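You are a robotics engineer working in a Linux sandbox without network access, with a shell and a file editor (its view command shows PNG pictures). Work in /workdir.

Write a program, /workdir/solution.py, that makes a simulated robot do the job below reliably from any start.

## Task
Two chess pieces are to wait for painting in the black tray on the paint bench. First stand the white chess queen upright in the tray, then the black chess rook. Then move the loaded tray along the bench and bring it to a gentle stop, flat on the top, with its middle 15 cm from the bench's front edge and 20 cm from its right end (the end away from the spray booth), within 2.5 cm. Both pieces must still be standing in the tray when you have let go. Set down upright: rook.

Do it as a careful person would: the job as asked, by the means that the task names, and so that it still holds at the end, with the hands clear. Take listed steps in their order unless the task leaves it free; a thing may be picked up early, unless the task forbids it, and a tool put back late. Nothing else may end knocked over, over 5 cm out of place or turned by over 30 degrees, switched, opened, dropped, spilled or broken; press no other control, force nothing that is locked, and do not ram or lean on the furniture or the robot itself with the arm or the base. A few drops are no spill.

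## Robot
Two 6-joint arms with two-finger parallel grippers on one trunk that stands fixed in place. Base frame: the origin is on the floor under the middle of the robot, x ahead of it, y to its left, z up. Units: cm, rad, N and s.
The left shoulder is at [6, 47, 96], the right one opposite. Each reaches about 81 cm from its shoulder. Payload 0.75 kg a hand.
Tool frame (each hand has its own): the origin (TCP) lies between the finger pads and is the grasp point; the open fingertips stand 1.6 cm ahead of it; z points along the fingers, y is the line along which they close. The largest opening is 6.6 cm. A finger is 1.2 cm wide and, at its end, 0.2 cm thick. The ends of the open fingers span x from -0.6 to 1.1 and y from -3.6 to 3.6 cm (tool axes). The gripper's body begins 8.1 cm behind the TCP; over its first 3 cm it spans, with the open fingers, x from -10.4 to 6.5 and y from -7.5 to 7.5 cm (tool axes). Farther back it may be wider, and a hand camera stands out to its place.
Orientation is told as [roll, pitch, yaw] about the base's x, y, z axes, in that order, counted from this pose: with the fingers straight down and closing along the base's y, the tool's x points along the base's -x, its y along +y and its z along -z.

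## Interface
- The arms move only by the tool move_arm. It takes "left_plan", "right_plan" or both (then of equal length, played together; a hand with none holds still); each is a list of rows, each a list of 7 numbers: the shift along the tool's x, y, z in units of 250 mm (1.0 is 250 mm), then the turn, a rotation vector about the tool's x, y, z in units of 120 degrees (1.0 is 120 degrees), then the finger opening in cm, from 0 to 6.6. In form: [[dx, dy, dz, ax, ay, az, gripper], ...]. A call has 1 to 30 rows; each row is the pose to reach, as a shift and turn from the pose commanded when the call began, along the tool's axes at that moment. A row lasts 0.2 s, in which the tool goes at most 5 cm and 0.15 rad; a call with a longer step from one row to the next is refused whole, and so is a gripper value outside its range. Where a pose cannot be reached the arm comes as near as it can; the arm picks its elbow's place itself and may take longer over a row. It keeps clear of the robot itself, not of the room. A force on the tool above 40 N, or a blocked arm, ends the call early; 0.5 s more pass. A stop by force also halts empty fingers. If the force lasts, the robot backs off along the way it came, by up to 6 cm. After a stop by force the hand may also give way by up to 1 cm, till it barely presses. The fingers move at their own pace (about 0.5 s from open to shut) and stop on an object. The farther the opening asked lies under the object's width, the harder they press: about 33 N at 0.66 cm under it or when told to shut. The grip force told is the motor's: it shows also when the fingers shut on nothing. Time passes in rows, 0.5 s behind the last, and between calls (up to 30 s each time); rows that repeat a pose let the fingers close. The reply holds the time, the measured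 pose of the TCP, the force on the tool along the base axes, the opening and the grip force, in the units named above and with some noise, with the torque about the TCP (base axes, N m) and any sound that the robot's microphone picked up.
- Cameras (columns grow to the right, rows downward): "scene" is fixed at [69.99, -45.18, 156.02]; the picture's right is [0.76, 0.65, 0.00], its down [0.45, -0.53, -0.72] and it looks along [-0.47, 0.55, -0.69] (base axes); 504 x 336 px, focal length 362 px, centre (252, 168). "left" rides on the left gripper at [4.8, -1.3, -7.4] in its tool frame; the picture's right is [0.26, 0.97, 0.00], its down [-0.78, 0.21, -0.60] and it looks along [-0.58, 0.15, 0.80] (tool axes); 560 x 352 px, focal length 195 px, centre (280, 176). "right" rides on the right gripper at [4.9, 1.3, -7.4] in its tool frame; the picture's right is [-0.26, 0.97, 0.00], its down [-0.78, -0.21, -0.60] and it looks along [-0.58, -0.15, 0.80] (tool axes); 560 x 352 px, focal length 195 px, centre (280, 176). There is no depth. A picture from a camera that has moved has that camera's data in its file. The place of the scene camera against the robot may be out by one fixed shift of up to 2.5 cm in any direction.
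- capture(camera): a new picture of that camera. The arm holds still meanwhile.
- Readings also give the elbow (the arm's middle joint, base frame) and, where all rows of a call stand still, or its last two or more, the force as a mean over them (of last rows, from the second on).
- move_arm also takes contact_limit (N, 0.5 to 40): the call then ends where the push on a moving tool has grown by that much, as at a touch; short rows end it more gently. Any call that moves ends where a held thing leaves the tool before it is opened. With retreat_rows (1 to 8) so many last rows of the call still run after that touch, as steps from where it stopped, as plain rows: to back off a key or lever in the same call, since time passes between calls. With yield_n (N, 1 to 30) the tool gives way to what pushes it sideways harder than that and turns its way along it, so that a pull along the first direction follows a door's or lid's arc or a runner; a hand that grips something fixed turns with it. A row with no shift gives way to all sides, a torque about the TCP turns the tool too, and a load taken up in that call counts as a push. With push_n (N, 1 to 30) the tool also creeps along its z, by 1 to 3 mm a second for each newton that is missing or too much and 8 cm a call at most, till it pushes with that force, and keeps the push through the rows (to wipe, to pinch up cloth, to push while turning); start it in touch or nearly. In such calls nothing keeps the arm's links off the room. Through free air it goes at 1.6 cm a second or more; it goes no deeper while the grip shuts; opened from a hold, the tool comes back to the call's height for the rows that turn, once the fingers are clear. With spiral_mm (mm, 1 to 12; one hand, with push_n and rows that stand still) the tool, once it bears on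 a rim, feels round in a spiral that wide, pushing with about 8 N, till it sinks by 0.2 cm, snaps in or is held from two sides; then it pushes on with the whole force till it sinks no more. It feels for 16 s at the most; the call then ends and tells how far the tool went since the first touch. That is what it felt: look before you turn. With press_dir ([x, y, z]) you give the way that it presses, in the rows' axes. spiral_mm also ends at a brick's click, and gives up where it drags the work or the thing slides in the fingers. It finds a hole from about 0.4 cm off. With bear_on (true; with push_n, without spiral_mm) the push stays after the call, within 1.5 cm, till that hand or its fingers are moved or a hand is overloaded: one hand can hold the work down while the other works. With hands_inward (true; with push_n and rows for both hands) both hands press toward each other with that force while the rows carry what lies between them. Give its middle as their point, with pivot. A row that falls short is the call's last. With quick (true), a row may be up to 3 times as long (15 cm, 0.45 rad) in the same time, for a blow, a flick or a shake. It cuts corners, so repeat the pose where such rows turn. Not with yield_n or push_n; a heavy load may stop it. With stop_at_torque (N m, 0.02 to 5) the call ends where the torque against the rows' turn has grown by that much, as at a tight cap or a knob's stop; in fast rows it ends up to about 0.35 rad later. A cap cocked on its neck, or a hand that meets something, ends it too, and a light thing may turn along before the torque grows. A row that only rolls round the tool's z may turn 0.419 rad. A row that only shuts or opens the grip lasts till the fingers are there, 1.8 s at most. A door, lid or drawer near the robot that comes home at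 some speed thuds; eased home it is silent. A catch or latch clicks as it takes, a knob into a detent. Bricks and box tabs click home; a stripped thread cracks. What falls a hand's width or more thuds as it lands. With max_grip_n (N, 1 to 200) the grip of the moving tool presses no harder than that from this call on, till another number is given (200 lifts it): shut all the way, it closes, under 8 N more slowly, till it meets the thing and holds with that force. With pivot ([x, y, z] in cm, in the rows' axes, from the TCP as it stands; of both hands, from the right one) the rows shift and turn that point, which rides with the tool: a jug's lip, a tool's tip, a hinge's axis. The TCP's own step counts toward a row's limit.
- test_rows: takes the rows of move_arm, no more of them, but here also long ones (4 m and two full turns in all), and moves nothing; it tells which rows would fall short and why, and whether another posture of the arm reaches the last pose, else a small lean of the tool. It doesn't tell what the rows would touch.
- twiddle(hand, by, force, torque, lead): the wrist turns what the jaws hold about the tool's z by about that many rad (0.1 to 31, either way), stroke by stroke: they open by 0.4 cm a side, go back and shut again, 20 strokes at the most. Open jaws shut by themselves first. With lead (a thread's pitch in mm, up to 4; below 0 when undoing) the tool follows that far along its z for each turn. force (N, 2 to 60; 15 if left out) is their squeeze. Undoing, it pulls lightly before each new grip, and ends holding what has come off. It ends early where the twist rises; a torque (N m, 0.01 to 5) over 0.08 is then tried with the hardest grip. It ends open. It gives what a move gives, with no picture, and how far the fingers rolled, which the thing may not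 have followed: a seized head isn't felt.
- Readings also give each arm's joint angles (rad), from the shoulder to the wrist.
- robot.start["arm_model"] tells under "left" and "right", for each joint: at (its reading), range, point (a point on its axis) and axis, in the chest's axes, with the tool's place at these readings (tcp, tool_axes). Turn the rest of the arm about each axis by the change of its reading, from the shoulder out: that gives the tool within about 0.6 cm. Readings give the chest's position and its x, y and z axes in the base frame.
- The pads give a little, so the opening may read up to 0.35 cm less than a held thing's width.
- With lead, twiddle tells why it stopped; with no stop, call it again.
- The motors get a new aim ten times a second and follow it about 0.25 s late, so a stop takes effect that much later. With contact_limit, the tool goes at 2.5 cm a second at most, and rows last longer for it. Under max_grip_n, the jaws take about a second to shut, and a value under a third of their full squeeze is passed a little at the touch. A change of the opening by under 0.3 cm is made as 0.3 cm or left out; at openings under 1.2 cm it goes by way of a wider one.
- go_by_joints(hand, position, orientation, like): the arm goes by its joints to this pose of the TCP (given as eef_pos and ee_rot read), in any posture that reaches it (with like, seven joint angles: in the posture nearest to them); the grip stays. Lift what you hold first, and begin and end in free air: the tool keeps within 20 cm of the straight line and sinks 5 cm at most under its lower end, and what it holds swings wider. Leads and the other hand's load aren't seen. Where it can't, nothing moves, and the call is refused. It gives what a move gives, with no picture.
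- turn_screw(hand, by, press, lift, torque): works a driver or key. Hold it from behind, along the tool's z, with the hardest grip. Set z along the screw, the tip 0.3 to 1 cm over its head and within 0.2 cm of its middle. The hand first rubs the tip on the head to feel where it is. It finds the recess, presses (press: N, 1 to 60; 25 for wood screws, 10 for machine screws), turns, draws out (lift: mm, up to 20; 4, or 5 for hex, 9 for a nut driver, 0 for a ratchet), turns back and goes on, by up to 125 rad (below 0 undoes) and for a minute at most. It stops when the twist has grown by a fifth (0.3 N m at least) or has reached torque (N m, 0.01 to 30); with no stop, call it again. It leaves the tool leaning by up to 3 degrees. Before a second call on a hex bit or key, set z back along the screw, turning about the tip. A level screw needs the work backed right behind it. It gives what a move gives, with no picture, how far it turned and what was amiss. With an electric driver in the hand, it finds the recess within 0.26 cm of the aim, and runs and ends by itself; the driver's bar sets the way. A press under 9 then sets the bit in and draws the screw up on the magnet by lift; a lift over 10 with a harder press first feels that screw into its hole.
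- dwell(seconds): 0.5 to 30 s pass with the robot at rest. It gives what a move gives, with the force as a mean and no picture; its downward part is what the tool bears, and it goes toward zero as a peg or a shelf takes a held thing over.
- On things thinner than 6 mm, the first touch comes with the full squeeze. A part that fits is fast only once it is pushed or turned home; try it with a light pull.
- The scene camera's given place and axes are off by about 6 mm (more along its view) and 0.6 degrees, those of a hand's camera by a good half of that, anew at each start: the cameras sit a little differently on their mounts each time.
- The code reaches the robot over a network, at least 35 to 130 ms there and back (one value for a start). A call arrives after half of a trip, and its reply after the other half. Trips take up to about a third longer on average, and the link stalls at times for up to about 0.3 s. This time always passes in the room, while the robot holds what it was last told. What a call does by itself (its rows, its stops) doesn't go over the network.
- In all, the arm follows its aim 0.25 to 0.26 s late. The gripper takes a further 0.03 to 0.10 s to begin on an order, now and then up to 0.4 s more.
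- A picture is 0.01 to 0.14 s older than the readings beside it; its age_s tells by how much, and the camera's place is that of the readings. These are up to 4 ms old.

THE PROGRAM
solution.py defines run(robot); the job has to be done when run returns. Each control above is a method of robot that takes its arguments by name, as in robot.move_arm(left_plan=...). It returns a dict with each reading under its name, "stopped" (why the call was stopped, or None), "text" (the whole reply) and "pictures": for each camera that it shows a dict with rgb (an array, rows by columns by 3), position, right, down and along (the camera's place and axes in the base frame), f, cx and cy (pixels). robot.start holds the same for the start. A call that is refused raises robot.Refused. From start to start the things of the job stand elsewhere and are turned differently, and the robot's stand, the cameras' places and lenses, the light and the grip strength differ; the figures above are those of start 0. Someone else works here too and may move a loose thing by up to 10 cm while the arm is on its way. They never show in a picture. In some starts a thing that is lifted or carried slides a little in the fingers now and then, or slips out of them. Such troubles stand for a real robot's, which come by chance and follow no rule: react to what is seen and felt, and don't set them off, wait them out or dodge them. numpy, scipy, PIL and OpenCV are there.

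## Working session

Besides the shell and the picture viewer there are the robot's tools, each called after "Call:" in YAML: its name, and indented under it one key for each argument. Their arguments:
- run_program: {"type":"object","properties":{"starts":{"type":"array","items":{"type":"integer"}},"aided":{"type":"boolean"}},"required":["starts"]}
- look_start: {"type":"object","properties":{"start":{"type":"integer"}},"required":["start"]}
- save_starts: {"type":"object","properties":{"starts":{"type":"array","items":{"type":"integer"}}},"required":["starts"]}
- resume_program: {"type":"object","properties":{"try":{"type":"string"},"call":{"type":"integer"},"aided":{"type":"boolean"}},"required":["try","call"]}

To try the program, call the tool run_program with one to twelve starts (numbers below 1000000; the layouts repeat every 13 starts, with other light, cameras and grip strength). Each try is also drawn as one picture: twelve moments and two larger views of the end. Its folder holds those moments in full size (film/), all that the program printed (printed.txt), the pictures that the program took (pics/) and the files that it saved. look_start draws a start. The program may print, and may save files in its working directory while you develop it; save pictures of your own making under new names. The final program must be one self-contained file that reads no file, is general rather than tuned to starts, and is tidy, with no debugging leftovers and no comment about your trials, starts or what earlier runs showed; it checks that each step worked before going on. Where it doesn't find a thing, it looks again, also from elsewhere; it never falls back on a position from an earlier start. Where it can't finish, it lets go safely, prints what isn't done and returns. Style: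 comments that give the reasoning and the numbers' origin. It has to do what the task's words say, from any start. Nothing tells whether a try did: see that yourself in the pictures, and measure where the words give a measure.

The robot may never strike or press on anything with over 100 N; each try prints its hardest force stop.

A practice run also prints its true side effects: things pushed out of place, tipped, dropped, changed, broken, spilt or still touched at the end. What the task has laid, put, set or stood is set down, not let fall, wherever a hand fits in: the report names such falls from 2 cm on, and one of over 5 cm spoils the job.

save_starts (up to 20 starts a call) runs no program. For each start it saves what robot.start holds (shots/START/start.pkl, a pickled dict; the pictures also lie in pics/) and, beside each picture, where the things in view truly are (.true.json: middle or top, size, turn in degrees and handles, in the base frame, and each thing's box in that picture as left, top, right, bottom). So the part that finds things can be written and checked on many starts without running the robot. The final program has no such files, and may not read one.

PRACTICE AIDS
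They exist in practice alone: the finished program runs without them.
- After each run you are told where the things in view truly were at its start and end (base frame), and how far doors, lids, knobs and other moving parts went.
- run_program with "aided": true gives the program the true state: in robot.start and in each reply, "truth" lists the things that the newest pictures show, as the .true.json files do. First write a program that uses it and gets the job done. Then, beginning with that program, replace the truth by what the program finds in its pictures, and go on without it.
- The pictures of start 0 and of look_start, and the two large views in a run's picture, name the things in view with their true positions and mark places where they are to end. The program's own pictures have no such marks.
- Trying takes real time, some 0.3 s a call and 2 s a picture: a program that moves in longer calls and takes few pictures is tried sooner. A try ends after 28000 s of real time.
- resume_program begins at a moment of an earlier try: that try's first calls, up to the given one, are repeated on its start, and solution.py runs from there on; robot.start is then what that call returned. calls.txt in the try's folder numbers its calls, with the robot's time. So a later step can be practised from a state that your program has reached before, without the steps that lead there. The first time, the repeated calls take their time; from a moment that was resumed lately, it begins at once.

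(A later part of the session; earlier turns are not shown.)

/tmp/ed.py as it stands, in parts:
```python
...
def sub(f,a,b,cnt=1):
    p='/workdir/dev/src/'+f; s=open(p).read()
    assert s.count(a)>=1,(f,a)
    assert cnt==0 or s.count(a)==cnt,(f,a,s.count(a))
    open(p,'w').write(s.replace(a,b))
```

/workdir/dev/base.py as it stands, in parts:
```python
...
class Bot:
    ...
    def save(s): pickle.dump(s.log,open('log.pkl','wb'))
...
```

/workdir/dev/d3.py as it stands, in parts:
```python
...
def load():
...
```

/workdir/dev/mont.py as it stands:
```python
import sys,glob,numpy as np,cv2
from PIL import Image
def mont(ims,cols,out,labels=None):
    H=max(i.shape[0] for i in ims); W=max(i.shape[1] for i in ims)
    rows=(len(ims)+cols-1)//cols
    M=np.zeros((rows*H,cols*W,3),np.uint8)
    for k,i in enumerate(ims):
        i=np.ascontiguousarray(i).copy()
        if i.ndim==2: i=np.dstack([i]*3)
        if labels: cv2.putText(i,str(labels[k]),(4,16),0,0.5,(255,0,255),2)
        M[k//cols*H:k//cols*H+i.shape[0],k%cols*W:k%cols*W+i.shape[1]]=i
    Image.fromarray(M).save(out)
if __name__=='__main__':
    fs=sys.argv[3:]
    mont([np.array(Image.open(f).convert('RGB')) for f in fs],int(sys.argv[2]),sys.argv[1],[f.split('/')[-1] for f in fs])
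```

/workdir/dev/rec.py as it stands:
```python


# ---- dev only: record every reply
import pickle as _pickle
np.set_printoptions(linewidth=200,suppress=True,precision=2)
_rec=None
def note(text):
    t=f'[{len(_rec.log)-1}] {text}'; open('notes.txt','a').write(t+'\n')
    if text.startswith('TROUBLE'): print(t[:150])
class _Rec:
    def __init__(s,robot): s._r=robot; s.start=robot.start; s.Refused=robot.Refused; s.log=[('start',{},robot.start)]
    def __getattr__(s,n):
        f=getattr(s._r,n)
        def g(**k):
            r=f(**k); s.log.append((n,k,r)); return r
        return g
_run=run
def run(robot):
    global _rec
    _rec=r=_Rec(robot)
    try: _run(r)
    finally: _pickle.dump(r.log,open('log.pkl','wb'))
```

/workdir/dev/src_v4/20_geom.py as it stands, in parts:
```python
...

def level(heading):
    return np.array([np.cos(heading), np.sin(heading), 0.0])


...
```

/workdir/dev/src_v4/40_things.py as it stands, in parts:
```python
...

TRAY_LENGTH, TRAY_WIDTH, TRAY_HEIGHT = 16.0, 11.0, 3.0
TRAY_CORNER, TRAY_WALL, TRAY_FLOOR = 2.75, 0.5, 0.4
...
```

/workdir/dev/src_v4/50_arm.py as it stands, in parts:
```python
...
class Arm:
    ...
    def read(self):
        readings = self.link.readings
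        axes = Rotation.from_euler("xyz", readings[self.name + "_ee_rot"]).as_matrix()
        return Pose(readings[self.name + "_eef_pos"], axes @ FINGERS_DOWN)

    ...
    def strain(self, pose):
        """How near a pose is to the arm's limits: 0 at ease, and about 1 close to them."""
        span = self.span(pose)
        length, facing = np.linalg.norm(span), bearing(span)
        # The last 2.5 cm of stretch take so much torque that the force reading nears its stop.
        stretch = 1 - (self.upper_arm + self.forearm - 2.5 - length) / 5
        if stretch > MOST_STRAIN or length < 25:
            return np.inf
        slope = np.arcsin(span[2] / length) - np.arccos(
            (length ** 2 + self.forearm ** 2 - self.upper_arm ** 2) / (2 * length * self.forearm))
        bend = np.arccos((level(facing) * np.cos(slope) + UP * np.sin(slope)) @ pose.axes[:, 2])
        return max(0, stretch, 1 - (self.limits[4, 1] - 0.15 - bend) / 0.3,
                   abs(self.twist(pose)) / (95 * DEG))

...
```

```bash
cd /workdir/dev; awk -F'[][]' '$2>=70' ../runs/023_start146/notes.txt | cut -c1-170; python c20.py 023_start146; python - <<'E'
import pickle,numpy as np
L=pickle.load(open('/workdir/runs/023_start146/log.pkl','rb'))
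for i in range(76,len(L)):
    n,k,r=L[i]
    T={t['name']:t for t in r.get('truth',[])}
    if n=='capture': continue
    print(i,r.get('t'),r.get('left_eef_pos'),r.get('left_width'),r.get('right_eef_pos'),r.get('right_width'),*[(T[n]['centre'][:2],T[n].get('tilt'),T[n].get('yaw')) for n in('printed queen','printed rook','resin vat') if n in T])
E
```

```text
[70] look left agree 144 True d [ 0.63 -0.34 -0.15] [-0.13 -0.08  0.28]
[72] look left agree 174 True d [-0.27 -0.06  0.59] [ 0.05  0.17 -0.2 ]
[74] look left agree 132 True d [ 0.06 -0.78  0.49] [0.07 0.19 0.06]
[74] follow tray [-0.03 -0.02] 0.66 shown 2.62
[74] follow queen [-0.01  0.  ] 0.88 shown 2.84
[74] follow rook [-0.16  0.21] 0.77 shown 2.81
[74] slide left way [  4.33 -27.56   0.  ] cost 1.72 lean 35 head -66 at [-5.17 -1.53  3.02]
[77] look left agree 60 True d [-0.6   1.54 -2.05] [-0.03 -0.58  0.18]
[77] glance queen [ 0.03 -0.04] 0.85 shown 0.54
[80] grip 0.37
[80] at pinch [-0.05  0.06 -0.09]
[81] slid [ 0.56  0.2  -0.13] F [-12.0, 19.5, -2.2] w 0.37
[82] touch [ 0.14 -0.34  0.02] F [-4.58, 8.05, 6.93] w 0.37
[85] look left agree 46 True d [ 1.57 -0.02  1.03] [ 0.4   0.5  -0.23]
[89] look right agree 90 True d [-0.04  0.44  0.62] [-0.23  0.21  0.06]
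[91] look right agree 157 True d [-0.11 -0.43 -0.67] [ 0.12 -0.07 -0.02]
[93] look right agree 89 True d [-0.4  -0.29 -0.76] [ 0.09 -0.09 -0.07]
[93] follow tray [0.14 1.06] 0.71 shown 2.37
[93] follow queen [-0.24 -0.91] 0.09 shown 3.00
[93]   hypothesis 0 [46.62 -4.64 93.3 ] 0.94 shown 3.00
[93] find queen [46.62 -4.64 93.3 ] axis [0. 0. 1.] 0.94 shown 3.00
[93] follow rook [-0.42  1.89] 0.92 shown 2.54
[93] slide right way [-0.84 -0.92  0.  ] cost 0.96 lean 25 head 26 at [ 2.99 -7.27  3.05]
[96] look right agree 29 True d [ 0.19 -0.21  1.24] [ 0.03  0.08 -0.05]
[96] glance queen [-0.09 -0.29] 0.94 shown 0.73
[99] grip 0.59
[99] at pinch [-0.01  0.1  -0.21]
[100] slid [0.1  0.1  0.25] F [16.0, 15.0, 0.2] w 0.58
[101] touch [ 0.16  0.   -0.32] F [13.24, 12.59, 5.44] w 0.58
[102] touch [ 0.   -0.01  0.  ] F [10.29, 9.94, 9.49] w 0.58
[105] look right agree 24 True d [0.11 0.   0.25] [-0.02 -0.13  0.08]
[109] look right agree 101 True d [ 0.18  0.93 -0.04] [-0.24  0.2   0.07]
[111] look right agree 164 True d [-0.04 -0.46 -0.76] [ 0.14 -0.08  0.03]
[113] look right agree 93 True d [-0.48 -0.18 -0.67] [ 0.09 -0.04 -0.12]
[113] follow tray [ 0.1 -0. ] 0.71 shown 2.29
[113] follow queen [ 0.15 -0.04] 0.95 shown 3.00
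[113] follow rook [0.23 0.11] 0.89 shown 2.65
023_start146 [81]slide q[0.8 2. ] [81]slide r[-0.1  1. ]
76 422.6 [33.22, 24.24, 98.78] 2.58 [21.61, -36.58, 110.2] 6.6 ([41.5, 20.4], 0, 1.0) ([39.4, 25.0], 0, -137.0) ([40.3, 22.6], 0, 115.0)
78 425.1 [35.24, 20.85, 93.36] 2.58 [21.61, -36.58, 110.2] 6.6 ([41.5, 20.4], 0, 1.0) ([39.4, 25.0], 0, -137.0) ([40.3, 22.6], 0, 115.0)
79 426.1 [35.14, 20.97, 93.18] 2.58 [21.61, -36.58, 110.2] 6.6 ([41.5, 20.4], 0, 1.0) ([39.4, 25.0], 0, -137.0) ([40.3, 22.6], 0, 115.0)
80 427.8 [35.05, 21.05, 93.04] 0.37 [21.61, -36.58, 110.2] 6.6 ([41.5, 20.4], 0, 1.0) ([39.4, 25.0], 0, -137.0) ([40.3, 22.6], 0, 115.0)
81 433.5 [39.95, -6.3, 92.91] 0.37 [21.61, -36.58, 110.21] 6.6 ([46.4, -3.7], 0, 18.0) ([43.8, -0.5], 0, -123.0) ([45.3, -3.7], 0, 116.0)
82 435.9 [40.09, -6.64, 92.93] 0.37 [21.61, -36.58, 110.21] 6.6 ([46.6, -4.1], 0, 18.0) ([44.0, -0.8], 0, -123.0) ([45.4, -4.1], 0, 116.0)
83 437.2 [40.02, -6.64, 92.34] 2.58 [21.61, -36.58, 110.21] 6.6 ([46.6, -4.1], 0, 18.0) ([44.0, -0.8], 0, -123.0) ([45.4, -4.1], 0, 116.0)
84 439.2 [38.06, -3.1, 97.79] 2.57 [21.61, -36.58, 110.21] 6.6 ([46.6, -4.1], 0, 18.0) ([43.9, -0.8], 0, -123.0) ([45.4, -4.1], 0, 116.0)
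86 440.6 [38.15, -2.94, 100.43] 2.57 [21.61, -36.58, 110.21] 6.6 ([46.6, -4.1], 0, 18.0) ([43.9, -0.8], 0, -123.0) ([45.4, -4.1], 0, 116.0)
87 445.4 [21.25, 36.27, 110.47] 2.57 [21.6, -36.58, 110.21] 6.6 ([46.6, -4.1], 0, 18.0) ([43.9, -0.8], 0, -123.0) ([45.4, -4.1], 0, 116.0)
88 449.6 [21.19, 36.3, 110.4] 2.57 [40.16, -4.85, 100.95] 6.6 ([46.6, -4.1], 0, 18.0) ([43.9, -0.8], 0, -123.0) ([45.4, -4.1], 0, 116.0)
90 454.2 [21.15, 36.33, 110.37] 2.57 [43.38, -8.08, 102.12] 6.6 ([46.6, -4.1], 0, 18.0) ([43.9, -0.8], 0, -123.0) ([45.4, -4.1], 0, 116.0)
92 459.2 [21.12, 36.36, 110.37] 2.57 [46.28, -11.38, 101.97] 6.6 ([46.6, -4.1], 0, 18.0) ([43.9, -0.8], 0, -123.0) ([45.4, -4.1], 0, 116.0)
94 466.4 [21.09, 36.39, 110.37] 2.57 [45.88, -13.11, 99.37] 6.6 ([46.6, -4.1], 0, 18.0) ([43.9, -0.8], 0, -123.0) ([45.4, -4.1], 0, 116.0)
95 468.4 [21.08, 36.39, 110.37] 2.57 [45.85, -13.12, 99.26] 2.57 ([46.6, -4.1], 0, 18.0) ([43.9, -0.8], 0, -123.0) ([45.4, -4.1], 0, 116.0)
97 470.8 [21.07, 36.4, 110.37] 2.57 [48.68, -12.03, 93.49] 2.57 ([46.6, -4.1], 0, 18.0) ([43.9, -0.8], 0, -123.0) ([45.4, -4.1], 0, 116.0)
98 471.8 [21.07, 36.4, 110.38] 2.57 [48.59, -11.86, 93.15] 2.57 ([46.6, -4.1], 0, 18.0) ([43.9, -0.8], 0, -123.0) ([45.4, -4.1], 0, 116.0)
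99 473.6 [21.07, 36.4, 110.38] 2.57 [48.55, -11.83, 92.99] 0.59 ([46.6, -4.1], 0, 18.0) ([43.9, -0.8], 0, -123.0) ([45.4, -4.1], 0, 116.0)
100 474.8 [21.07, 36.42, 110.35] 2.57 [47.85, -12.73, 93.24] 0.58 ([46.1, -4.9], 1, 16.0) ([43.6, -1.5], 1, -125.0) ([44.9, -4.9], 1, 114.0)
101 477.2 [21.07, 36.42, 110.36] 2.57 [48.01, -12.73, 92.92] 0.58 ([46.1, -4.9], 0, 17.0) ([43.6, -1.5], 0, -124.0) ([45.0, -4.9], 0, 115.0)
102 479.5 [21.06, 36.43, 110.36] 2.57 [48.01, -12.74, 92.92] 0.58 ([46.1, -4.9], 0, 17.0) ([43.6, -1.5], 0, -124.0) ([45.0, -4.9], 0, 115.0)
103 481.3 [21.06, 36.43, 110.37] 2.57 [48.06, -12.78, 92.93] 2.57 ([46.1, -4.9], 0, 17.0) ([43.6, -1.5], 0, -124.0) ([45.0, -4.9], 0, 115.0)
104 483.3 [21.06, 36.43, 110.37] 2.57 [45.05, -14.31, 99.5] 2.57 ([46.1, -4.9], 0, 17.0) ([43.6, -1.5], 0, -124.0) ([45.0, -4.9], 0, 115.0)
106 484.7 [21.05, 36.43, 110.37] 2.57 [44.9, -14.23, 99.94] 2.57 ([46.1, -4.9], 0, 17.0) ([43.6, -1.5], 0, -124.0) ([45.0, -4.9], 0, 115.0)
107 487.6 [21.05, 36.44, 110.38] 2.57 [39.65, -5.18, 101.99] 2.57 ([46.1, -4.9], 0, 17.0) ([43.6, -1.5], 0, -124.0) ([45.0, -4.9], 0, 115.0)
108 489.8 [21.04, 36.44, 110.38] 2.57 [39.61, -5.12, 102.03] 6.56 ([46.1, -4.9], 0, 17.0) ([43.6, -1.5], 0, -124.0) ([45.0, -4.9], 0, 115.0)
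110 494.5 [21.04, 36.44, 110.39] 2.57 [43.1, -7.94, 101.95] 6.56 ([46.1, -4.9], 0, 17.0) ([43.6, -1.5], 0, -124.0) ([45.0, -4.9], 0, 115.0)
112 499.6 [21.03, 36.45, 110.4] 2.57 [45.87, -11.02, 102.03] 6.56 ([46.1, -4.9], 0, 17.0) ([43.6, -1.5], 0, -124.0) ([45.0, -4.9], 0, 115.0)
114 505.9 [21.03, 36.44, 110.44] 2.57 [21.86, -36.21, 110.28] 6.56 ([46.1, -4.9], 0, 17.0) ([43.6, -1.5], 0, -124.0) ([45.0, -4.9], 0, 115.0)
115 507.0 [21.88, 35.83, 110.39] 2.57 [21.84, -36.22, 110.25] 6.56 ([46.1, -4.9], 0, 17.0) ([43.6, -1.5], 0, -124.0) ([45.0, -4.9], 0, 115.0)
116 508.0 [21.87, 35.81, 110.4] 2.57 [21.99, -35.89, 110.01] 6.56 ([46.1, -4.9], 0, 17.0) ([43.6, -1.5], 0, -124.0) ([45.0, -4.9], 0, 115.0)
```

```bash
cd /workdir/dev; python mk.py final; python -m pyflakes ../solution.py 2>&1 | head; python -m pycodestyle --max-line-length=100 ../solution.py 2>&1 | head; grep -n -i -E "truth|note\(|pickle|open\(|trial|\btry\b.*#|start [0-9]|run[s ]" ../solution.py | cut -c1-140; echo ----; grep -n "#" ../solution.py | cut -c1-130
```

```text
1629 lines
python3.13: No module named pyflakes
python3.13: No module named pycodestyle
95:    """The change that scores best, found by a cloud of trials that draws together.
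100:    trials = chance.normal(size=(first, len(spread))) * spread
101:    trials[0] = 0
102:    marks, keep = score(trials), max(8, first // 80)
105:        trials, marks = trials[best], marks[best]
106:        one, two, three = trials[chance.integers(keep, size=(3, 20 * keep))]
109:        trials, marks = np.vstack([trials, fresh]), np.r_[marks, score(fresh)]
110:    return trials[np.argmax(marks)], marks.max()
116:# corners of the tip, and the two edges that run back from them (per cm along the finger).
228:            run = pixels[:, -1:] - pixels[:, :1]
554:    run = (np.roll(border, -4, 0) - np.roll(border, 4, 0))[::8]
669:        run = np.gradient(line, axis=0)
670:        run /= np.linalg.norm(run, axis=1, keepdims=True)
----
21:# Height of the bench top in the map: the usual 90 of a workbench. The survey measures each
22:# hand's height over the real top, so a few cm of difference only shift the map.
30:# ---------------------------------------------------------------------------- geometry
113:# ---------------------------------------------------------------------------- pictures
115:# A finger as its camera sees it, in tool axes, with y counted outward from its pad: the two
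116:# corners of the tip, and the two edges that run back from them (per cm along the finger).
190:        # Pale wood has 1.3 to 1.7 times as much red as blue. The brighter half of such
191:        # pixels is the top; the floor and the bench's front are about half as bright.
200:        # The cues are linear in brightness, so that blur does not move their edges. Against
201:        # wood, a neutral colour has red, green and blue as 1 to 1.15 to 1.5; bigger steps mark
202:        # a coloured thing or a paint stain. On black things, only glints are brighter than 0.4.
238:# ------------------------------------------------------------------------ the bench's map
241:# All of the top that the arms can reach, and a hand's width more.
244:PATCH = 12    # cells from the middle of a patch of grain to its edge
267:    # Shadows are wider than 1.2 cm, and the seams would outweigh the grain if not clipped.
340:        reach = 32    # cells: the 8 cm that 10 degrees make at the far side of the bench
363:        # The readings' error changes by up to some 2 degrees and 0.5 cm with the posture.
382:        # A few patches may agree by chance; the more surprising the pose, the more it takes.
400:        # Two views that fit share some 90 patches of grain; by chance, under 10.
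415:            # Counted at the first scale, or a smaller map would seem to fit better.
495:    if length < 5:    # cm of edge, if it had full contrast
511:# ------------------------------------------------------------------------------ things
516:# Height and radius along each piece, measured from its outline.
583:        # A step of under a pixel and a half would be lost in the picture's own blur.
656:        return any((wrong * area).sum() > 0.06 * max(area.sum(), 1500)    # pixels
704:            # The walls are darker than the floor by 1. The two are taken apart, each about its
705:            # own mean, or the step between them would pass for the piece.
710:                # The 0.1 keeps faint patterns, such as noise and soft shadows, from counting.
714:            # A true match correlates by 0.4 to 0.7; the 1.35 puts that on the outlines' scale.
732:    # Counting the surroundings double keeps the corners of larger things out.
741:# -------------------------------------------------------------------------------- arms
743:ROW_TIME, MOST_ROWS, WIDE_OPEN = 0.2, 30, 6.6    # from the robot's description
744:MOST_STRAIN = 1.2    # on the scale of Arm.strain: 1.5 cm short of full stretch
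782:        self.error = np.zeros(6)    # from the pose as read to the true one
783:        self.lag = np.zeros(6)      # by how much each joint's command leads it now
844:        # The last 2.5 cm of stretch take so much torque that the force reading nears its stop.
868:            moving = np.abs(joints - behind) > 0.04 * DEG    # less is lost in the readings
879:        # A stop takes the command back to about where the hand is.
887:        # A mean of 0.27 rad/s peaks at 0.08 rad a row, and the lags may add 0.065 to that.
903:            # Near full stretch, the joints' friction alone can read as 40 N and stop the arm.
924:            self.lag = self.friction(before) * [0, 1, 1, 0, 0, 0]    # these two joints bear down
930:# ------------------------------------------------------------------------ room to move in
956:        # Specks under a cm across are stains and seams.
975:# ------------------------------------------------------------------------------- the scene
977:# A fit in the right place is marked 0.55 to 0.9, and one on bare wood under 0.3. The best of
978:# all stains and shadows on the top may come to 0.45, so a search of it asks for more.
980:# The task says 15 cm from the front edge and 20 from the right end. The lip that the cameras
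981:# see juts 1 cm beyond the bench's nominal front, and 15.5 is near enough to 15 from either.
983:SLOT = 2.6    # the pieces stand this far from the tray's middle: 2.6 cm apart, 3.6 from the walls
984:LYING = 95 * DEG    # the tilt of a piece on its side, as its head is the thinner end
991:        # Things are sought as far out as a hand can grip; beyond, the white wall begins.
1065:    # Fitting
1079:            # From farther than 30 cm the rook's shading is lost in the grain of the picture.
1134:        # One view alone cannot tell a standing piece from a lying one, or from a stain.
1164:# -------------------------------------------------------------------------------- planning
1166:PAD = np.array([0.22, 0.0, 0.0])    # the middle of the pads, in tool axes
1167:LOOK_BACK = 7.0       # the hand comes and goes along its fingers, from this far back
1168:LOOK_HEIGHT = 12.0    # fingers this high are well over the tray and the pieces
1169:PIECE_OPENING = 4.6   # 1.3 cm to spare on each side of a head, and slim enough between pieces
1170:LYING_OPENING = 3.2   # a lying piece cannot be knocked over, and may be close to a wall
1171:WALL_OPENING = 2.6    # 1 cm to spare on each side of the tray's wall
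1172:MOST_SLIDE = 1.6      # a piece may slide in the fingers; by more, its head is past their tips
1173:CARRY_HEIGHT = TRAY_HEIGHT + MOST_SLIDE    # low, but surely over the rim
1176:# To stand a lying piece up, the hand has to pitch by 95 degrees. From the outer two of these
1177:# leans, its body keeps 2.5 cm over the bench both before and after.
1208:    # At 25 degrees of lean the camera sees a piece from the side, and the body is still high.
1220:        # The tips stay 0.25 cm over the floor. A flat hand is for reaching far, and gains
1221:        # 0.8 cm more by gripping with the tips.
1253:        # The tips go 1.7 cm down the wall, which leaves 0.9 cm over the tray's floor.
1258:        # Off the line of the tray's middle, the drag would twist the wall in the pads.
1281:    # In a wide turn, the shorter way round may lead through the wrist's stop.
1292:            # Each cm of the way counts by how much nearer than 2.5 cm it comes to anything.
1299:# --------------------------------------------------------------------------------- the job
1301:# Where the left hand takes its first pictures (x, y, height over the top, heading in degrees);
1302:# the right hand mirrors them. They overlap, and the last two look out over the bench's edges.
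1305:# Further places to look at for a missing thing, from the top's front right corner.
1307:GRIP_FORCE = 20.0    # N; firm enough to drag the tray, far from harming solid plastic
1308:# What the opening reads on a piece's head (1.8 to 2 cm thick) and on the tray's wall (0.5).
1310:NEAR_ENOUGH = 0.8    # of the task's 2.5 cm, the rest is kept for errors in measuring
1311:MOST_STEPS, MOST_TROUBLES = 16, 6    # the job takes 3 to 5 steps when nothing goes wrong
1312:# A fit on a useless picture can also fail in its sums; that too calls for a new look.
1321:        self.sure = False    # whether the scene has been seen since the last trouble
1322:        self.alarms = []     # places at which a thing was missed
1324:    # Looking
1377:        if self.scene.clutter is None:    # till all was found once, the map may be at fault
1402:            # As it is nowhere else, a fainter likeness at its last place will do.
1426:    # Moving
1464:        hold.place[1] -= hold(piece.head * UP)[1]    # the jaws draw it to their middle
1507:            if arm.width() > ON_HEAD[0]:    # where it came from, there is room for it
1543:        for share in (1, 0.75, 0.5, 0.25):    # a part of the way, if no one arm reaches it all
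1555:        # Along the wall it is held where the hand has got to; across, the jaws centre it.
1571:    # The whole
```

```bash
cd /workdir/dev; python - <<'E'
import re
exec(open('/tmp/ed.py').read())
p='src/20_geom.py'; t=open(p).read().replace('trials','guesses'); open(p,'w').write(t)
for p in ('src/30_view.py','src/40_things.py'):
    L=open(p).read().split('\n')
    L=[l if l.lstrip().startswith('#') else re.sub(r'\brun\b','way',l) for l in L]
    open(p,'w').write('\n'.join(L))
sub('50_arm.py','length, facing = np','length, heading = np')
sub('50_arm.py','level(facing)','level(heading)')
sub('40_things.py','TRAY_LENGTH, TRAY_WIDTH, TRAY_HEIGHT = 16.0','# The sizes of the tray, which is always the same one; only its place and turn are sought.\nTRAY_LENGTH, TRAY_WIDTH, TRAY_HEIGHT = 16.0')
sub('70_scene.py',"SLOT = 2.6    # the pieces stand this far from the tray's middle: 2.6 cm apart, 3.6 from the walls","SLOT = 2.6    # from the tray's middle: 2.6 cm stay free between the pieces and 3.6 to the walls")
E
diff -r src src_v4 | grep '^<' | cut -c1-120; python mk.py final; python -c "import ast;ast.parse(open('/workdir/solution.py').read())"; cp ../solution.py final_a.py
```

```text
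<     """The change that scores best, found by a cloud of guesses that draws together.
<     guesses = chance.normal(size=(first, len(spread))) * spread
<     guesses[0] = 0
<     marks, keep = score(guesses), max(8, first // 80)
<         guesses, marks = guesses[best], marks[best]
<         one, two, three = guesses[chance.integers(keep, size=(3, 20 * keep))]
<         guesses, marks = np.vstack([guesses, fresh]), np.r_[marks, score(fresh)]
<     return guesses[np.argmax(marks)], marks.max()
<             way = pixels[:, -1:] - pixels[:, :1]
<             out = way[..., ::-1] * [-side, side] / np.linalg.norm(way, axis=-1, keepdims=True)
< # The sizes of the tray, which is always the same one; only its place and turn are sought.
<     way = (np.roll(border, -4, 0) - np.roll(border, 4, 0))[::8]
<     outward = way[:, ::-1] * [-1, 1] / np.linalg.norm(way, axis=1, keepdims=True).clip(1)
<         way = np.gradient(line, axis=0)
<         way /= np.linalg.norm(way, axis=1, keepdims=True)
<         self.normals = (way[:, 0, None, None] * ROUND - way[:, 1, None, None] * UP).reshape(-1, 3)
<         length, heading = np.linalg.norm(span), bearing(span)
<         bend = np.arccos((level(heading) * np.cos(slope) + UP * np.sin(slope)) @ pose.axes[:, 2])
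< SLOT = 2.6    # from the tray's middle: 2.6 cm stay free between the pieces and 3.6 to the walls
< MOST_SLIDE = 1.6      # a piece may slide in the fingers; by more, its head is past their tips
< CARRY_HEIGHT = TRAY_HEIGHT + MOST_SLIDE    # low, but surely over the rim
<         """The last of the way goes by feel, as the piece may hang lower than it was gripped."""
<         arm.go(put.shifted(MOST_SLIDE * UP), 4)
1630 lines
```

Call:
run_program:
  starts: [200,201,202,203,204,205,206,207,208,209,210,211]

```text
start 200: the program ran to its end; ended at 215 s after 92 calls; force stops 0; side effects: none; picture: runs/024_start200/film.png
truly, at the start (base frame, cm): printed queen middle [48.4, 9.4, 92.9], turned -46.0 degrees; vat top [38.4, 18.6, 90.4], turned 90.0 degrees; printed rook middle [41.8, 1.8, 92.3], turned 151.0 degrees; resin vat middle [38.4, 18.6, 91.5], turned 90.0 degrees; paint bench front top top [38.5, 17.5, 90.0], turned -90.0 degrees; printed mount middle [52.4, -14.5, 91.0], turned 90.0 degrees; sponge middle [57.0, -5.0, 91.6]; paint bench second drawer middle [45.0, 12.3, 76.8], slid to 0.0 (shut 0.0, open 36.0)
truly, at the end (base frame, cm): printed queen middle [39.3, -2.3, 93.3], turned -50.0 degrees; vat top [39.4, 0.1, 90.4], turned 88.0 degrees; printed rook middle [39.6, 3.0, 92.7], turned 133.0 degrees; resin vat middle [39.4, 0.1, 91.5], turned 88.0 degrees; paint bench front top top [38.5, 17.5, 90.0], turned -90.0 degrees; printed mount middle [52.4, -14.5, 91.0], turned 90.0 degrees; spray booth power switch middle [54.9, 62.0, 120.9], turned to -11.0 degrees (shut -11.0, open 11.0)
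truly, parts that move: paint bench second drawer slides from 0 (shut) to 360 (open) mm: 0 at the start, 0 to 0 on the way, 0 at the end; spray booth power switch turns from -11 (shut) to 11 (open) degrees: -11 at the start, -11 to -11 on the way, -11 at the end; spray cleaner trigger turns from 0 (shut) to 20 (open) degrees: -0 at the start, -0 to -0 on the way, -0 at the end
Done.

start 201: the program ran to its end; ended at 219 s after 92 calls; force stops 0; side effects: none; picture: runs/024_start201/film.png
truly, at the start (base frame, cm): printed queen middle [46.5, 1.0, 92.9], turned -115.0 degrees; vat top [35.9, 32.6, 90.4], turned 90.0 degrees; printed rook middle [41.6, 0.7, 92.3], turned 82.0 degrees; resin vat middle [35.9, 32.6, 91.5], turned 90.0 degrees; paint bench front top top [38.5, 17.5, 90.0], turned -90.0 degrees; paint bench second drawer middle [45.0, 12.3, 76.8], slid to 0.0 (shut 0.0, open 36.0); sponge middle [57.0, -5.0, 91.6]
truly, at the end (base frame, cm): printed queen middle [38.7, -2.3, 93.3], turned -140.0 degrees; vat top [38.9, -0.6, 90.4], turned 86.0 degrees; printed rook middle [39.1, 2.6, 92.7], turned 79.0 degrees; resin vat middle [38.9, -0.6, 91.5], turned 86.0 degrees; paint bench front top top [38.5, 17.5, 90.0], turned -90.0 degrees; printed mount middle [50.5, -14.5, 91.0], turned 90.0 degrees
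truly, parts that move: paint bench second drawer slides from 0 (shut) to 360 (open) mm: 0 at the start, 0 to 0 on the way, 0 at the end; spray cleaner trigger turns from 0 (shut) to 20 (open) degrees: -0 at the start, -0 to -0 on the way, -0 at the end
Done.

start 202: the program ran to its end; ended at 270 s after 120 calls; force stops 0; side effects: none; picture: runs/024_start202/film.png
truly, at the start (base frame, cm): printed queen middle [51.1, 6.6, 92.9], turned 75.0 degrees; vat top [39.9, 34.1, 90.4], turned 90.0 degrees; printed rook middle [43.7, -16.0, 92.3], turned 48.0 degrees; resin vat middle [39.9, 34.1, 91.5], turned 90.0 degrees; paint bench front top top [38.5, 17.5, 90.0], turned -90.0 degrees; printed mount middle [50.3, -14.5, 91.0], turned 90.0 degrees; sponge middle [57.0, -5.0, 91.6]; paint bench second drawer middle [45.0, 12.3, 76.8], slid to 0.0 (shut 0.0, open 36.0)
truly, at the end (base frame, cm): printed queen middle [38.6, -1.9, 93.3], turned 82.0 degrees; vat top [38.8, -0.1, 90.4], turned 87.0 degrees; printed rook middle [39.2, 3.3, 92.7], turned 59.0 degrees; resin vat middle [38.8, -0.1, 91.5], turned 87.0 degrees; paint bench front top top [38.5, 17.5, 90.0], turned -90.0 degrees; printed mount middle [50.3, -14.5, 91.0], turned 90.0 degrees
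truly, parts that move: paint bench second drawer slides from 0 (shut) to 360 (open) mm: 0 at the start, 0 to 0 on the way, 0 at the end; spray cleaner trigger turns from 0 (shut) to 20 (open) degrees: -0 at the start, -0 to -0 on the way, -0 at the end
Done.

start 203: the program ran to its end; ended at 216 s after 91 calls; force stops 0; side effects: none; picture: runs/024_start203/film.png
truly, at the start (base frame, cm): printed queen middle [37.2, -3.0, 92.9], turned 116.0 degrees; vat top [55.4, 13.9, 90.4], turned 90.0 degrees; printed rook middle [35.9, 1.8, 92.3], turned 131.0 degrees; resin vat middle [55.4, 13.9, 91.5], turned 90.0 degrees; paint bench front top top [48.5, 12.5, 90.0], turned -90.0 degrees; printed mount middle [48.7, -19.5, 91.0], turned 90.0 degrees; paint bench second drawer middle [55.0, 7.3, 76.8], slid to 0.0 (shut 0.0, open 36.0); sponge middle [67.0, -10.0, 91.6]
truly, at the end (base frame, cm): printed queen middle [50.0, -8.0, 93.3], turned 147.0 degrees; vat top [49.7, -5.1, 90.4], turned 91.0 degrees; printed rook middle [50.0, -2.6, 92.7], turned 146.0 degrees; resin vat middle [49.7, -5.1, 91.5], turned 91.0 degrees; paint bench front top top [48.5, 12.5, 90.0], turned -90.0 degrees; printed mount middle [48.7, -19.5, 91.0], turned 90.0 degrees
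truly, parts that move: paint bench second drawer slides from 0 (shut) to 360 (open) mm: 0 at the start, 0 to 0 on the way, 0 at the end; spray cleaner trigger turns from 0 (shut) to 20 (open) degrees: -0 at the start, -0 to -0 on the way, -0 at the end
Done.

start 204: the program ran to its end; ended at 285 s after 122 calls; force stops 0; side effects: none; picture: runs/024_start204/film.png
truly, at the start (base frame, cm): printed queen middle [42.6, -2.3, 92.9], turned -32.0 degrees; vat top [35.2, 17.2, 90.4], turned 90.0 degrees; printed rook middle [36.5, -6.7, 92.3], turned -69.0 degrees; resin vat middle [35.2, 17.2, 91.5], turned 90.0 degrees; paint bench front top top [38.5, 12.5, 90.0], turned -90.0 degrees; printed mount middle [48.3, -19.5, 91.0], turned 90.0 degrees; sponge middle [57.0, -10.0, 91.6]; paint bench second drawer middle [45.0, 7.3, 76.8], slid to 0.0 (shut 0.0, open 36.0)
truly, at the end (base frame, cm): printed queen middle [39.3, -7.8, 93.3], turned -17.0 degrees; vat top [39.5, -5.4, 90.4], turned 90.0 degrees; printed rook middle [39.8, -2.5, 92.7], turned -67.0 degrees; resin vat middle [39.5, -5.4, 91.5], turned 90.0 degrees; paint bench front top top [38.5, 12.5, 90.0], turned -90.0 degrees; printed mount middle [48.3, -19.5, 91.0], turned 90.0 degrees; spray booth power switch middle [54.9, 57.0, 120.9], turned to -11.0 degrees (shut -11.0, open 11.0)
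truly, parts that move: paint bench second drawer slides from 0 (shut) to 360 (open) mm: 0 at the start, 0 to 0 on the way, 0 at the end; spray booth power switch turns from -11 (shut) to 11 (open) degrees: -11 at the start, -11 to -11 on the way, -11 at the end; spray cleaner trigger turns from 0 (shut) to 20 (open) degrees: -0 at the start, -0 to -0 on the way, -0 at the end
Setback: the rook is not where it was.
Done.

start 205: the program ran to its end; ended at 276 s after 123 calls; force stops 0; side effects: none; picture: runs/024_start205/film.png
truly, at the start (base frame, cm): printed queen middle [45.2, -3.1, 92.9], turned 69.0 degrees; vat top [50.8, 16.5, 90.4], turned 90.0 degrees; printed rook middle [52.6, 3.6, 92.3], turned -6.0 degrees; resin vat middle [50.8, 16.5, 91.5], turned 90.0 degrees; paint bench front top top [38.5, 12.5, 90.0], turned -90.0 degrees; printed mount middle [52.0, -19.5, 91.0], turned 90.0 degrees; sponge middle [57.0, -10.0, 91.6]; paint bench second drawer middle [45.0, 7.3, 76.8], slid to 0.0 (shut 0.0, open 36.0)
truly, at the end (base frame, cm): printed queen middle [39.7, -7.5, 93.3], turned 68.0 degrees; vat top [39.8, -4.8, 90.4], turned 88.0 degrees; printed rook middle [40.2, -2.3, 92.7], turned -5.0 degrees; resin vat middle [39.8, -4.8, 91.5], turned 88.0 degrees; paint bench front top top [38.5, 12.5, 90.0], turned -90.0 degrees; printed mount middle [52.0, -19.5, 91.0], turned 90.0 degrees
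truly, parts that move: paint bench second drawer slides from 0 (shut) to 360 (open) mm: 0 at the start, 0 to 0 on the way, 0 at the end; spray cleaner trigger turns from 0 (shut) to 20 (open) degrees: -0 at the start, -0 to -0 on the way, -0 at the end
Setback: the rook is not where it was.
Done.

start 206: the program ran to its end; ended at 364 s after 164 calls; force stops 0; side effects: none; picture: runs/024_start206/film.png
truly, at the start (base frame, cm): printed queen middle [40.1, -2.9, 92.9], turned -21.0 degrees; vat top [57.1, 13.7, 90.4], turned 90.0 degrees; printed rook middle [45.7, -5.7, 92.3], turned 76.0 degrees; resin vat middle [57.1, 13.7, 91.5], turned 90.0 degrees; paint bench front top top [43.5, 12.5, 90.0], turned -90.0 degrees; printed mount middle [56.1, -19.5, 91.0], turned 90.0 degrees; sponge middle [62.0, -10.0, 91.6]; paint bench second drawer middle [50.0, 7.3, 76.8], slid to 0.0 (shut 0.0, open 36.0)
truly, at the end (base frame, cm): printed queen middle [45.3, -7.2, 93.3], turned 12.0 degrees; vat top [44.9, -4.6, 90.4], turned 92.0 degrees; printed rook middle [45.1, -1.9, 92.7], turned 105.0 degrees; resin vat middle [44.9, -4.6, 91.5], turned 92.0 degrees; paint bench front top top [43.5, 12.5, 90.0], turned -90.0 degrees; printed mount middle [56.1, -19.5, 91.0], turned 90.0 degrees
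truly, parts that move: paint bench second drawer slides from 0 (shut) to 360 (open) mm: 0 at the start, 0 to 0 on the way, 0 at the end; spray cleaner trigger turns from 0 (shut) to 20 (open) degrees: -0 at the start, -0 to -0 on the way, -0 at the end
Setback: the rook is not where it was.
Setback: the rook is not where it was.
Done.

start 207: the program ran to its end; ended at 322 s after 142 calls; force stops 0; side effects: none; picture: runs/024_start207/film.png
truly, at the start (base frame, cm): printed queen middle [57.7, 13.5, 92.9], turned 116.0 degrees; vat top [41.2, 20.6, 90.4], turned 90.0 degrees; printed rook middle [46.5, -15.7, 92.3], turned 3.0 degrees; resin vat middle [41.2, 20.6, 91.5], turned 90.0 degrees; paint bench front top top [43.5, 17.5, 90.0], turned -90.0 degrees; printed mount middle [56.1, -14.5, 91.0], turned 90.0 degrees; paint bench second drawer middle [50.0, 12.3, 76.8], slid to 0.0 (shut 0.0, open 36.0); sponge middle [62.0, -5.0, 91.6]
truly, at the end (base frame, cm): printed queen middle [44.5, -3.3, 93.3], turned 100.0 degrees; vat top [44.6, -0.7, 90.4], turned 89.0 degrees; printed rook middle [44.8, 1.9, 92.7], turned 64.0 degrees; resin vat middle [44.6, -0.7, 91.5], turned 89.0 degrees; paint bench front top top [43.5, 17.5, 90.0], turned -90.0 degrees; printed mount middle [56.1, -14.5, 91.0], turned 90.0 degrees
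truly, parts that move: paint bench second drawer slides from 0 (shut) to 360 (open) mm: 0 at the start, 0 to 0 on the way, 0 at the end; spray cleaner trigger turns from 0 (shut) to 20 (open) degrees: -0 at the start, -0 to -0 on the way, -0 at the end
Setback: the rook is not where it was.
Done.

start 208: the program ran to its end; ended at 214 s after 97 calls; force stops 0; side effects: none; picture: runs/024_start208/film.png
truly, at the start (base frame, cm): printed queen middle [25.6, 10.1, 92.9], turned -157.0 degrees; vat top [45.9, 12.9, 90.4], turned 90.0 degrees; printed rook middle [42.1, -10.7, 92.3], turned 168.0 degrees; resin vat middle [45.9, 12.9, 91.5], turned 90.0 degrees; paint bench front top top [38.5, 12.5, 90.0], turned -90.0 degrees; printed mount middle [40.5, -19.5, 91.0], turned 90.0 degrees; sponge middle [57.0, -10.0, 91.6]; paint bench second drawer middle [45.0, 7.3, 76.8], slid to 0.0 (shut 0.0, open 36.0)
truly, at the end (base frame, cm): printed queen middle [40.0, -7.8, 93.3], turned -148.0 degrees; vat top [39.9, -5.1, 90.4], turned 89.0 degrees; printed rook middle [40.2, -2.5, 92.7], turned -178.0 degrees; resin vat middle [39.9, -5.1, 91.5], turned 89.0 degrees; paint bench front top top [38.5, 12.5, 90.0], turned -90.0 degrees; printed mount middle [40.5, -19.5, 91.0], turned 90.0 degrees
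truly, parts that move: paint bench second drawer slides from 0 (shut) to 360 (open) mm: 0 at the start, 0 to 0 on the way, 0 at the end; spray cleaner trigger turns from 0 (shut) to 20 (open) degrees: -0 at the start, -0 to -0 on the way, -0 at the end
Done.

start 209: the program ran to its end; ended at 382 s after 171 calls; force stops 0; side effects: none; picture: runs/024_start209/film.png
truly, at the start (base frame, cm): printed queen middle [53.9, 1.7, 92.9], turned 86.0 degrees; vat top [48.9, 18.6, 90.4], turned 90.0 degrees; printed rook middle [49.7, -12.8, 92.3], turned 139.0 degrees; resin vat middle [48.9, 18.6, 91.5], turned 90.0 degrees; paint bench front top top [43.5, 12.5, 90.0], turned -90.0 degrees; printed mount middle [55.0, -19.5, 91.0], turned 90.0 degrees; sponge middle [62.0, -10.0, 91.6]; paint bench second drawer middle [50.0, 7.3, 76.8], slid to 0.0 (shut 0.0, open 36.0)
truly, at the end (base frame, cm): printed queen middle [44.4, -7.7, 93.3], turned 103.0 degrees; vat top [44.5, -5.0, 90.4], turned 89.0 degrees; printed rook middle [44.9, -1.8, 92.7], turned 168.0 degrees; resin vat middle [44.5, -5.0, 91.5], turned 89.0 degrees; paint bench front top top [43.5, 12.5, 90.0], turned -90.0 degrees; printed mount middle [55.0, -19.5, 91.0], turned 90.0 degrees
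truly, parts that move: paint bench second drawer slides from 0 (shut) to 360 (open) mm: 0 at the start, 0 to 0 on the way, 0 at the end; spray cleaner trigger turns from 0 (shut) to 20 (open) degrees: -0 at the start, -0 to -0 on the way, -0 at the end
Setback: the rook is not where it was.
Setback: the rook is not where it was.
Done.

start 210: the program ran to its end; ended at 231 s after 98 calls; force stops 0; side effects: none; picture: runs/024_start210/film.png
truly, at the start (base frame, cm): printed queen middle [33.5, -6.6, 92.9], turned -172.0 degrees; vat top [34.5, 23.3, 90.4], turned 90.0 degrees; printed rook middle [36.8, -13.1, 92.3], turned -138.0 degrees; resin vat middle [34.5, 23.3, 91.5], turned 90.0 degrees; paint bench front top top [38.5, 7.5, 90.0], turned -90.0 degrees; printed mount middle [48.3, -24.5, 91.0], turned 90.0 degrees; sponge middle [57.0, -15.0, 91.6]; paint bench second drawer middle [45.0, 2.3, 76.8], slid to 0.0 (shut 0.0, open 36.0)
truly, at the end (base frame, cm): printed queen middle [38.8, -12.2, 93.3], turned -164.0 degrees; vat top [39.4, -9.7, 90.4], turned 89.0 degrees; printed rook middle [39.3, -6.8, 92.7], turned -141.0 degrees; resin vat middle [39.4, -9.7, 91.5], turned 89.0 degrees; paint bench front top top [38.5, 7.5, 90.0], turned -90.0 degrees; printed mount middle [48.3, -24.5, 91.0], turned 90.0 degrees; sponge middle [57.0, -15.0, 91.6]
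truly, parts that move: paint bench second drawer slides from 0 (shut) to 360 (open) mm: 0 at the start, 0 to 0 on the way, 0 at the end; spray cleaner trigger turns from 0 (shut) to 20 (open) degrees: -0 at the start, -0 to -0 on the way, -0 at the end; paint bench first drawer slides from 0 (shut) to 360 (open) mm: 0 at the start, 0 to 0 on the way, 0 at the end
Done.

start 211: the program ran to its end; ended at 217 s after 98 calls; force stops 0; side effects: none; picture: runs/024_start211/film.png
truly, at the start (base frame, cm): printed queen middle [41.1, -1.9, 92.9], turned -42.0 degrees; vat top [48.2, 10.3, 90.4], turned 90.0 degrees; printed rook middle [41.6, -8.3, 92.3], turned -168.0 degrees; resin vat middle [48.2, 10.3, 91.5], turned 90.0 degrees; paint bench front top top [43.5, 12.5, 90.0], turned -90.0 degrees; printed mount middle [55.0, -19.5, 91.0], turned 90.0 degrees; paint bench second drawer middle [50.0, 7.3, 76.8], slid to 0.0 (shut 0.0, open 36.0); sponge middle [62.0, -10.0, 91.6]
truly, at the end (base frame, cm): printed queen middle [44.9, -7.2, 93.3], turned -27.0 degrees; vat top [44.6, -4.7, 90.4], turned 89.0 degrees; printed rook middle [45.2, -2.1, 92.7], turned 176.0 degrees; resin vat middle [44.6, -4.7, 91.5], turned 89.0 degrees; paint bench front top top [43.5, 12.5, 90.0], turned -90.0 degrees; printed mount middle [55.0, -19.5, 91.0], turned 90.0 degrees
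truly, parts that move: paint bench second drawer slides from 0 (shut) to 360 (open) mm: 0 at the start, 0 to 0 on the way, 0 at the end; spray cleaner trigger turns from 0 (shut) to 20 (open) degrees: -0 at the start, -0 to -0 on the way, -0 at the end
Done.
```

View /workdir/runs/024_start206/film.png

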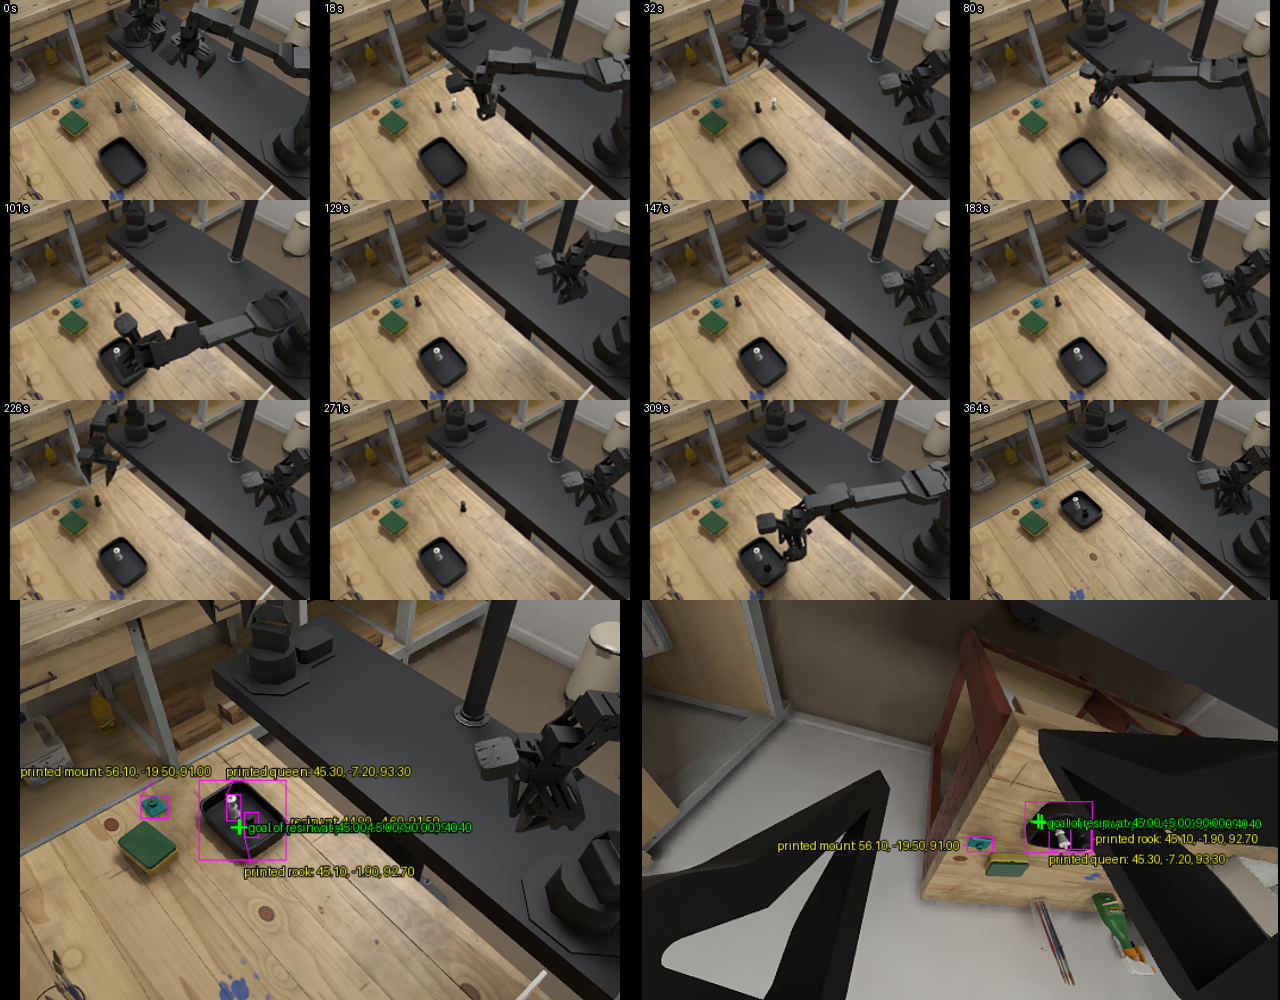

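View /workdir/runs/024_start209/film.png

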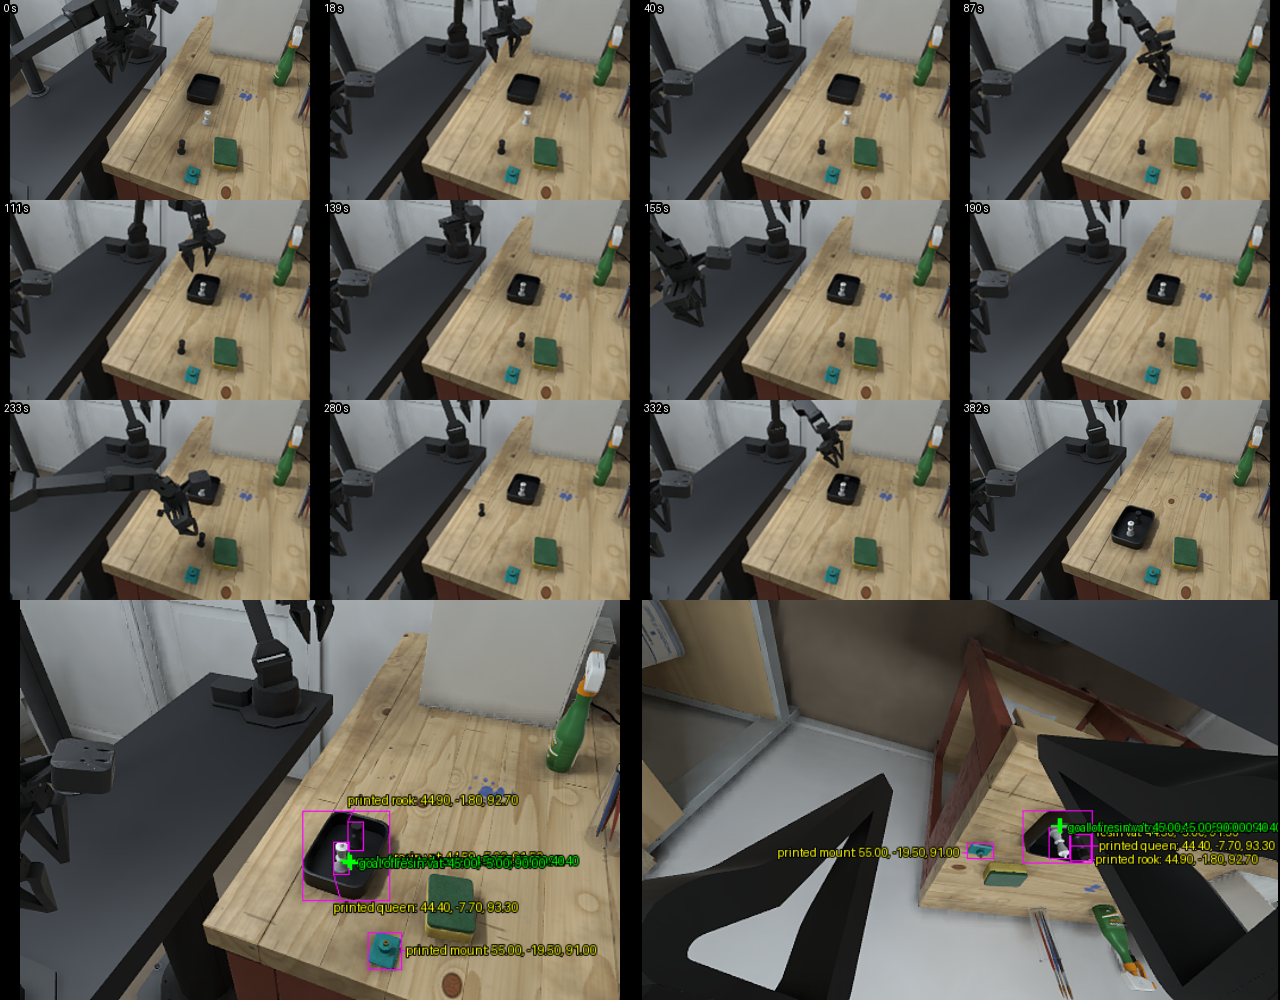

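```bash
cd /workdir/runs; ls 024_start206 024_start206/pics | head -80 | tr '\n' ' '; sed -n 44,56p 024_start206/calls.txt | cut -c1-200; cat ../dev/sh.py
```

```text
024_start206: calls.txt film film.png pics printed.txt solution.py  024_start206/pics: 000_left.json 000_left.png 000_right.json 000_right.png 000_scene.json 000_scene.png 010_left.json 010_left.png 012_left.json 012_left.png 015_left.json 015_left.png 017_left.json 017_left.png 021_right.json 021_right.png 023_right.json 023_right.png 026_right.json 026_right.png 028_right.json 028_right.png 034_left.json 034_left.png 036_left.json 036_left.png 042_left.json 042_left.png 049_left.json 049_left.png 053_left.json 053_left.png 056_left.json 056_left.png 058_left.json 058_left.png 062_left.json 062_left.png 068_left.json 068_left.png 070_left.json 070_left.png 073_left.json 073_left.png 075_left.json 075_left.png 079_right.json 079_right.png 081_right.json 081_right.png 084_right.json 084_right.png 086_right.json 086_right.png 090_right.json 090_right.png 093_right.json 093_right.png 096_right.json 096_right.png 100_left.json 100_left.png 102_left.json 102_left.png 104_left.json 104_left.png 107_left.json 107_left.png 111_right.json 111_right.png 114_right.json 44 107.7 s capture
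45 112.5 s move_arm
46 112.6 s capture
47 119.8 s move_arm
48 122.1 s move_arm
49 122.2 s capture
50 124.0 s move_arm
51 125.0 s move_arm
52 129.2 s move_arm
53 130.6 s move_arm
54 130.7 s capture
55 134.1 s move_arm
56 134.2 s capture
import sys,glob,numpy as np
from PIL import Image
from mont import mont
run=sys.argv[1]; lo=int(sys.argv[2]); hi=int(sys.argv[3])
fs=[f for f in sorted(glob.glob(f'/workdir/runs/{run}/pics/*.png')) if lo<=int(f.split('/')[-1].split('_')[0])<=hi]
mont([np.array(Image.open(f).convert('RGB')) for f in fs],3,'/workdir/dev/m1.png',[f.split('/')[-1] for f in fs])
```

```bash
cd /workdir/dev; python - <<'E'
import numpy as np,glob
from PIL import Image
from mont import mont
for r in ('024_start206','024_start209'): print(r,[f.split('/')[-1][:-4] for f in sorted(glob.glob(f'/workdir/runs/{r}/pics/*.png')) if 84<=int(f.split('/')[-1][:3])<=135])
E
python sh.py 024_start206 90 96; cp m1.png m2.png; python sh.py 024_start209 88 99; python - <<'E'
from PIL import Image
a,b=Image.open('/workdir/dev/m2.png'),Image.open('/workdir/dev/m1.png')
c=Image.new('RGB',(max(a.width,b.width),a.height+b.height)); c.paste(a,(0,0)); c.paste(b,(0,a.height)); c.save('/workdir/dev/m1.png'); print(c.size)
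E
```

```text
024_start206 ['084_right', '086_right', '090_right', '093_right', '096_right', '100_left', '102_left', '104_left', '107_left', '111_right', '114_right', '116_right', '118_right', '122_right', '124_right', '128_right', '135_right']
024_start209 ['084_right', '086_right', '089_right', '093_right', '096_right', '099_right', '103_left', '105_left', '107_left', '110_left', '114_right', '117_right', '119_right', '121_right', '125_right', '127_right', '133_right']
(1680, 1056)
```

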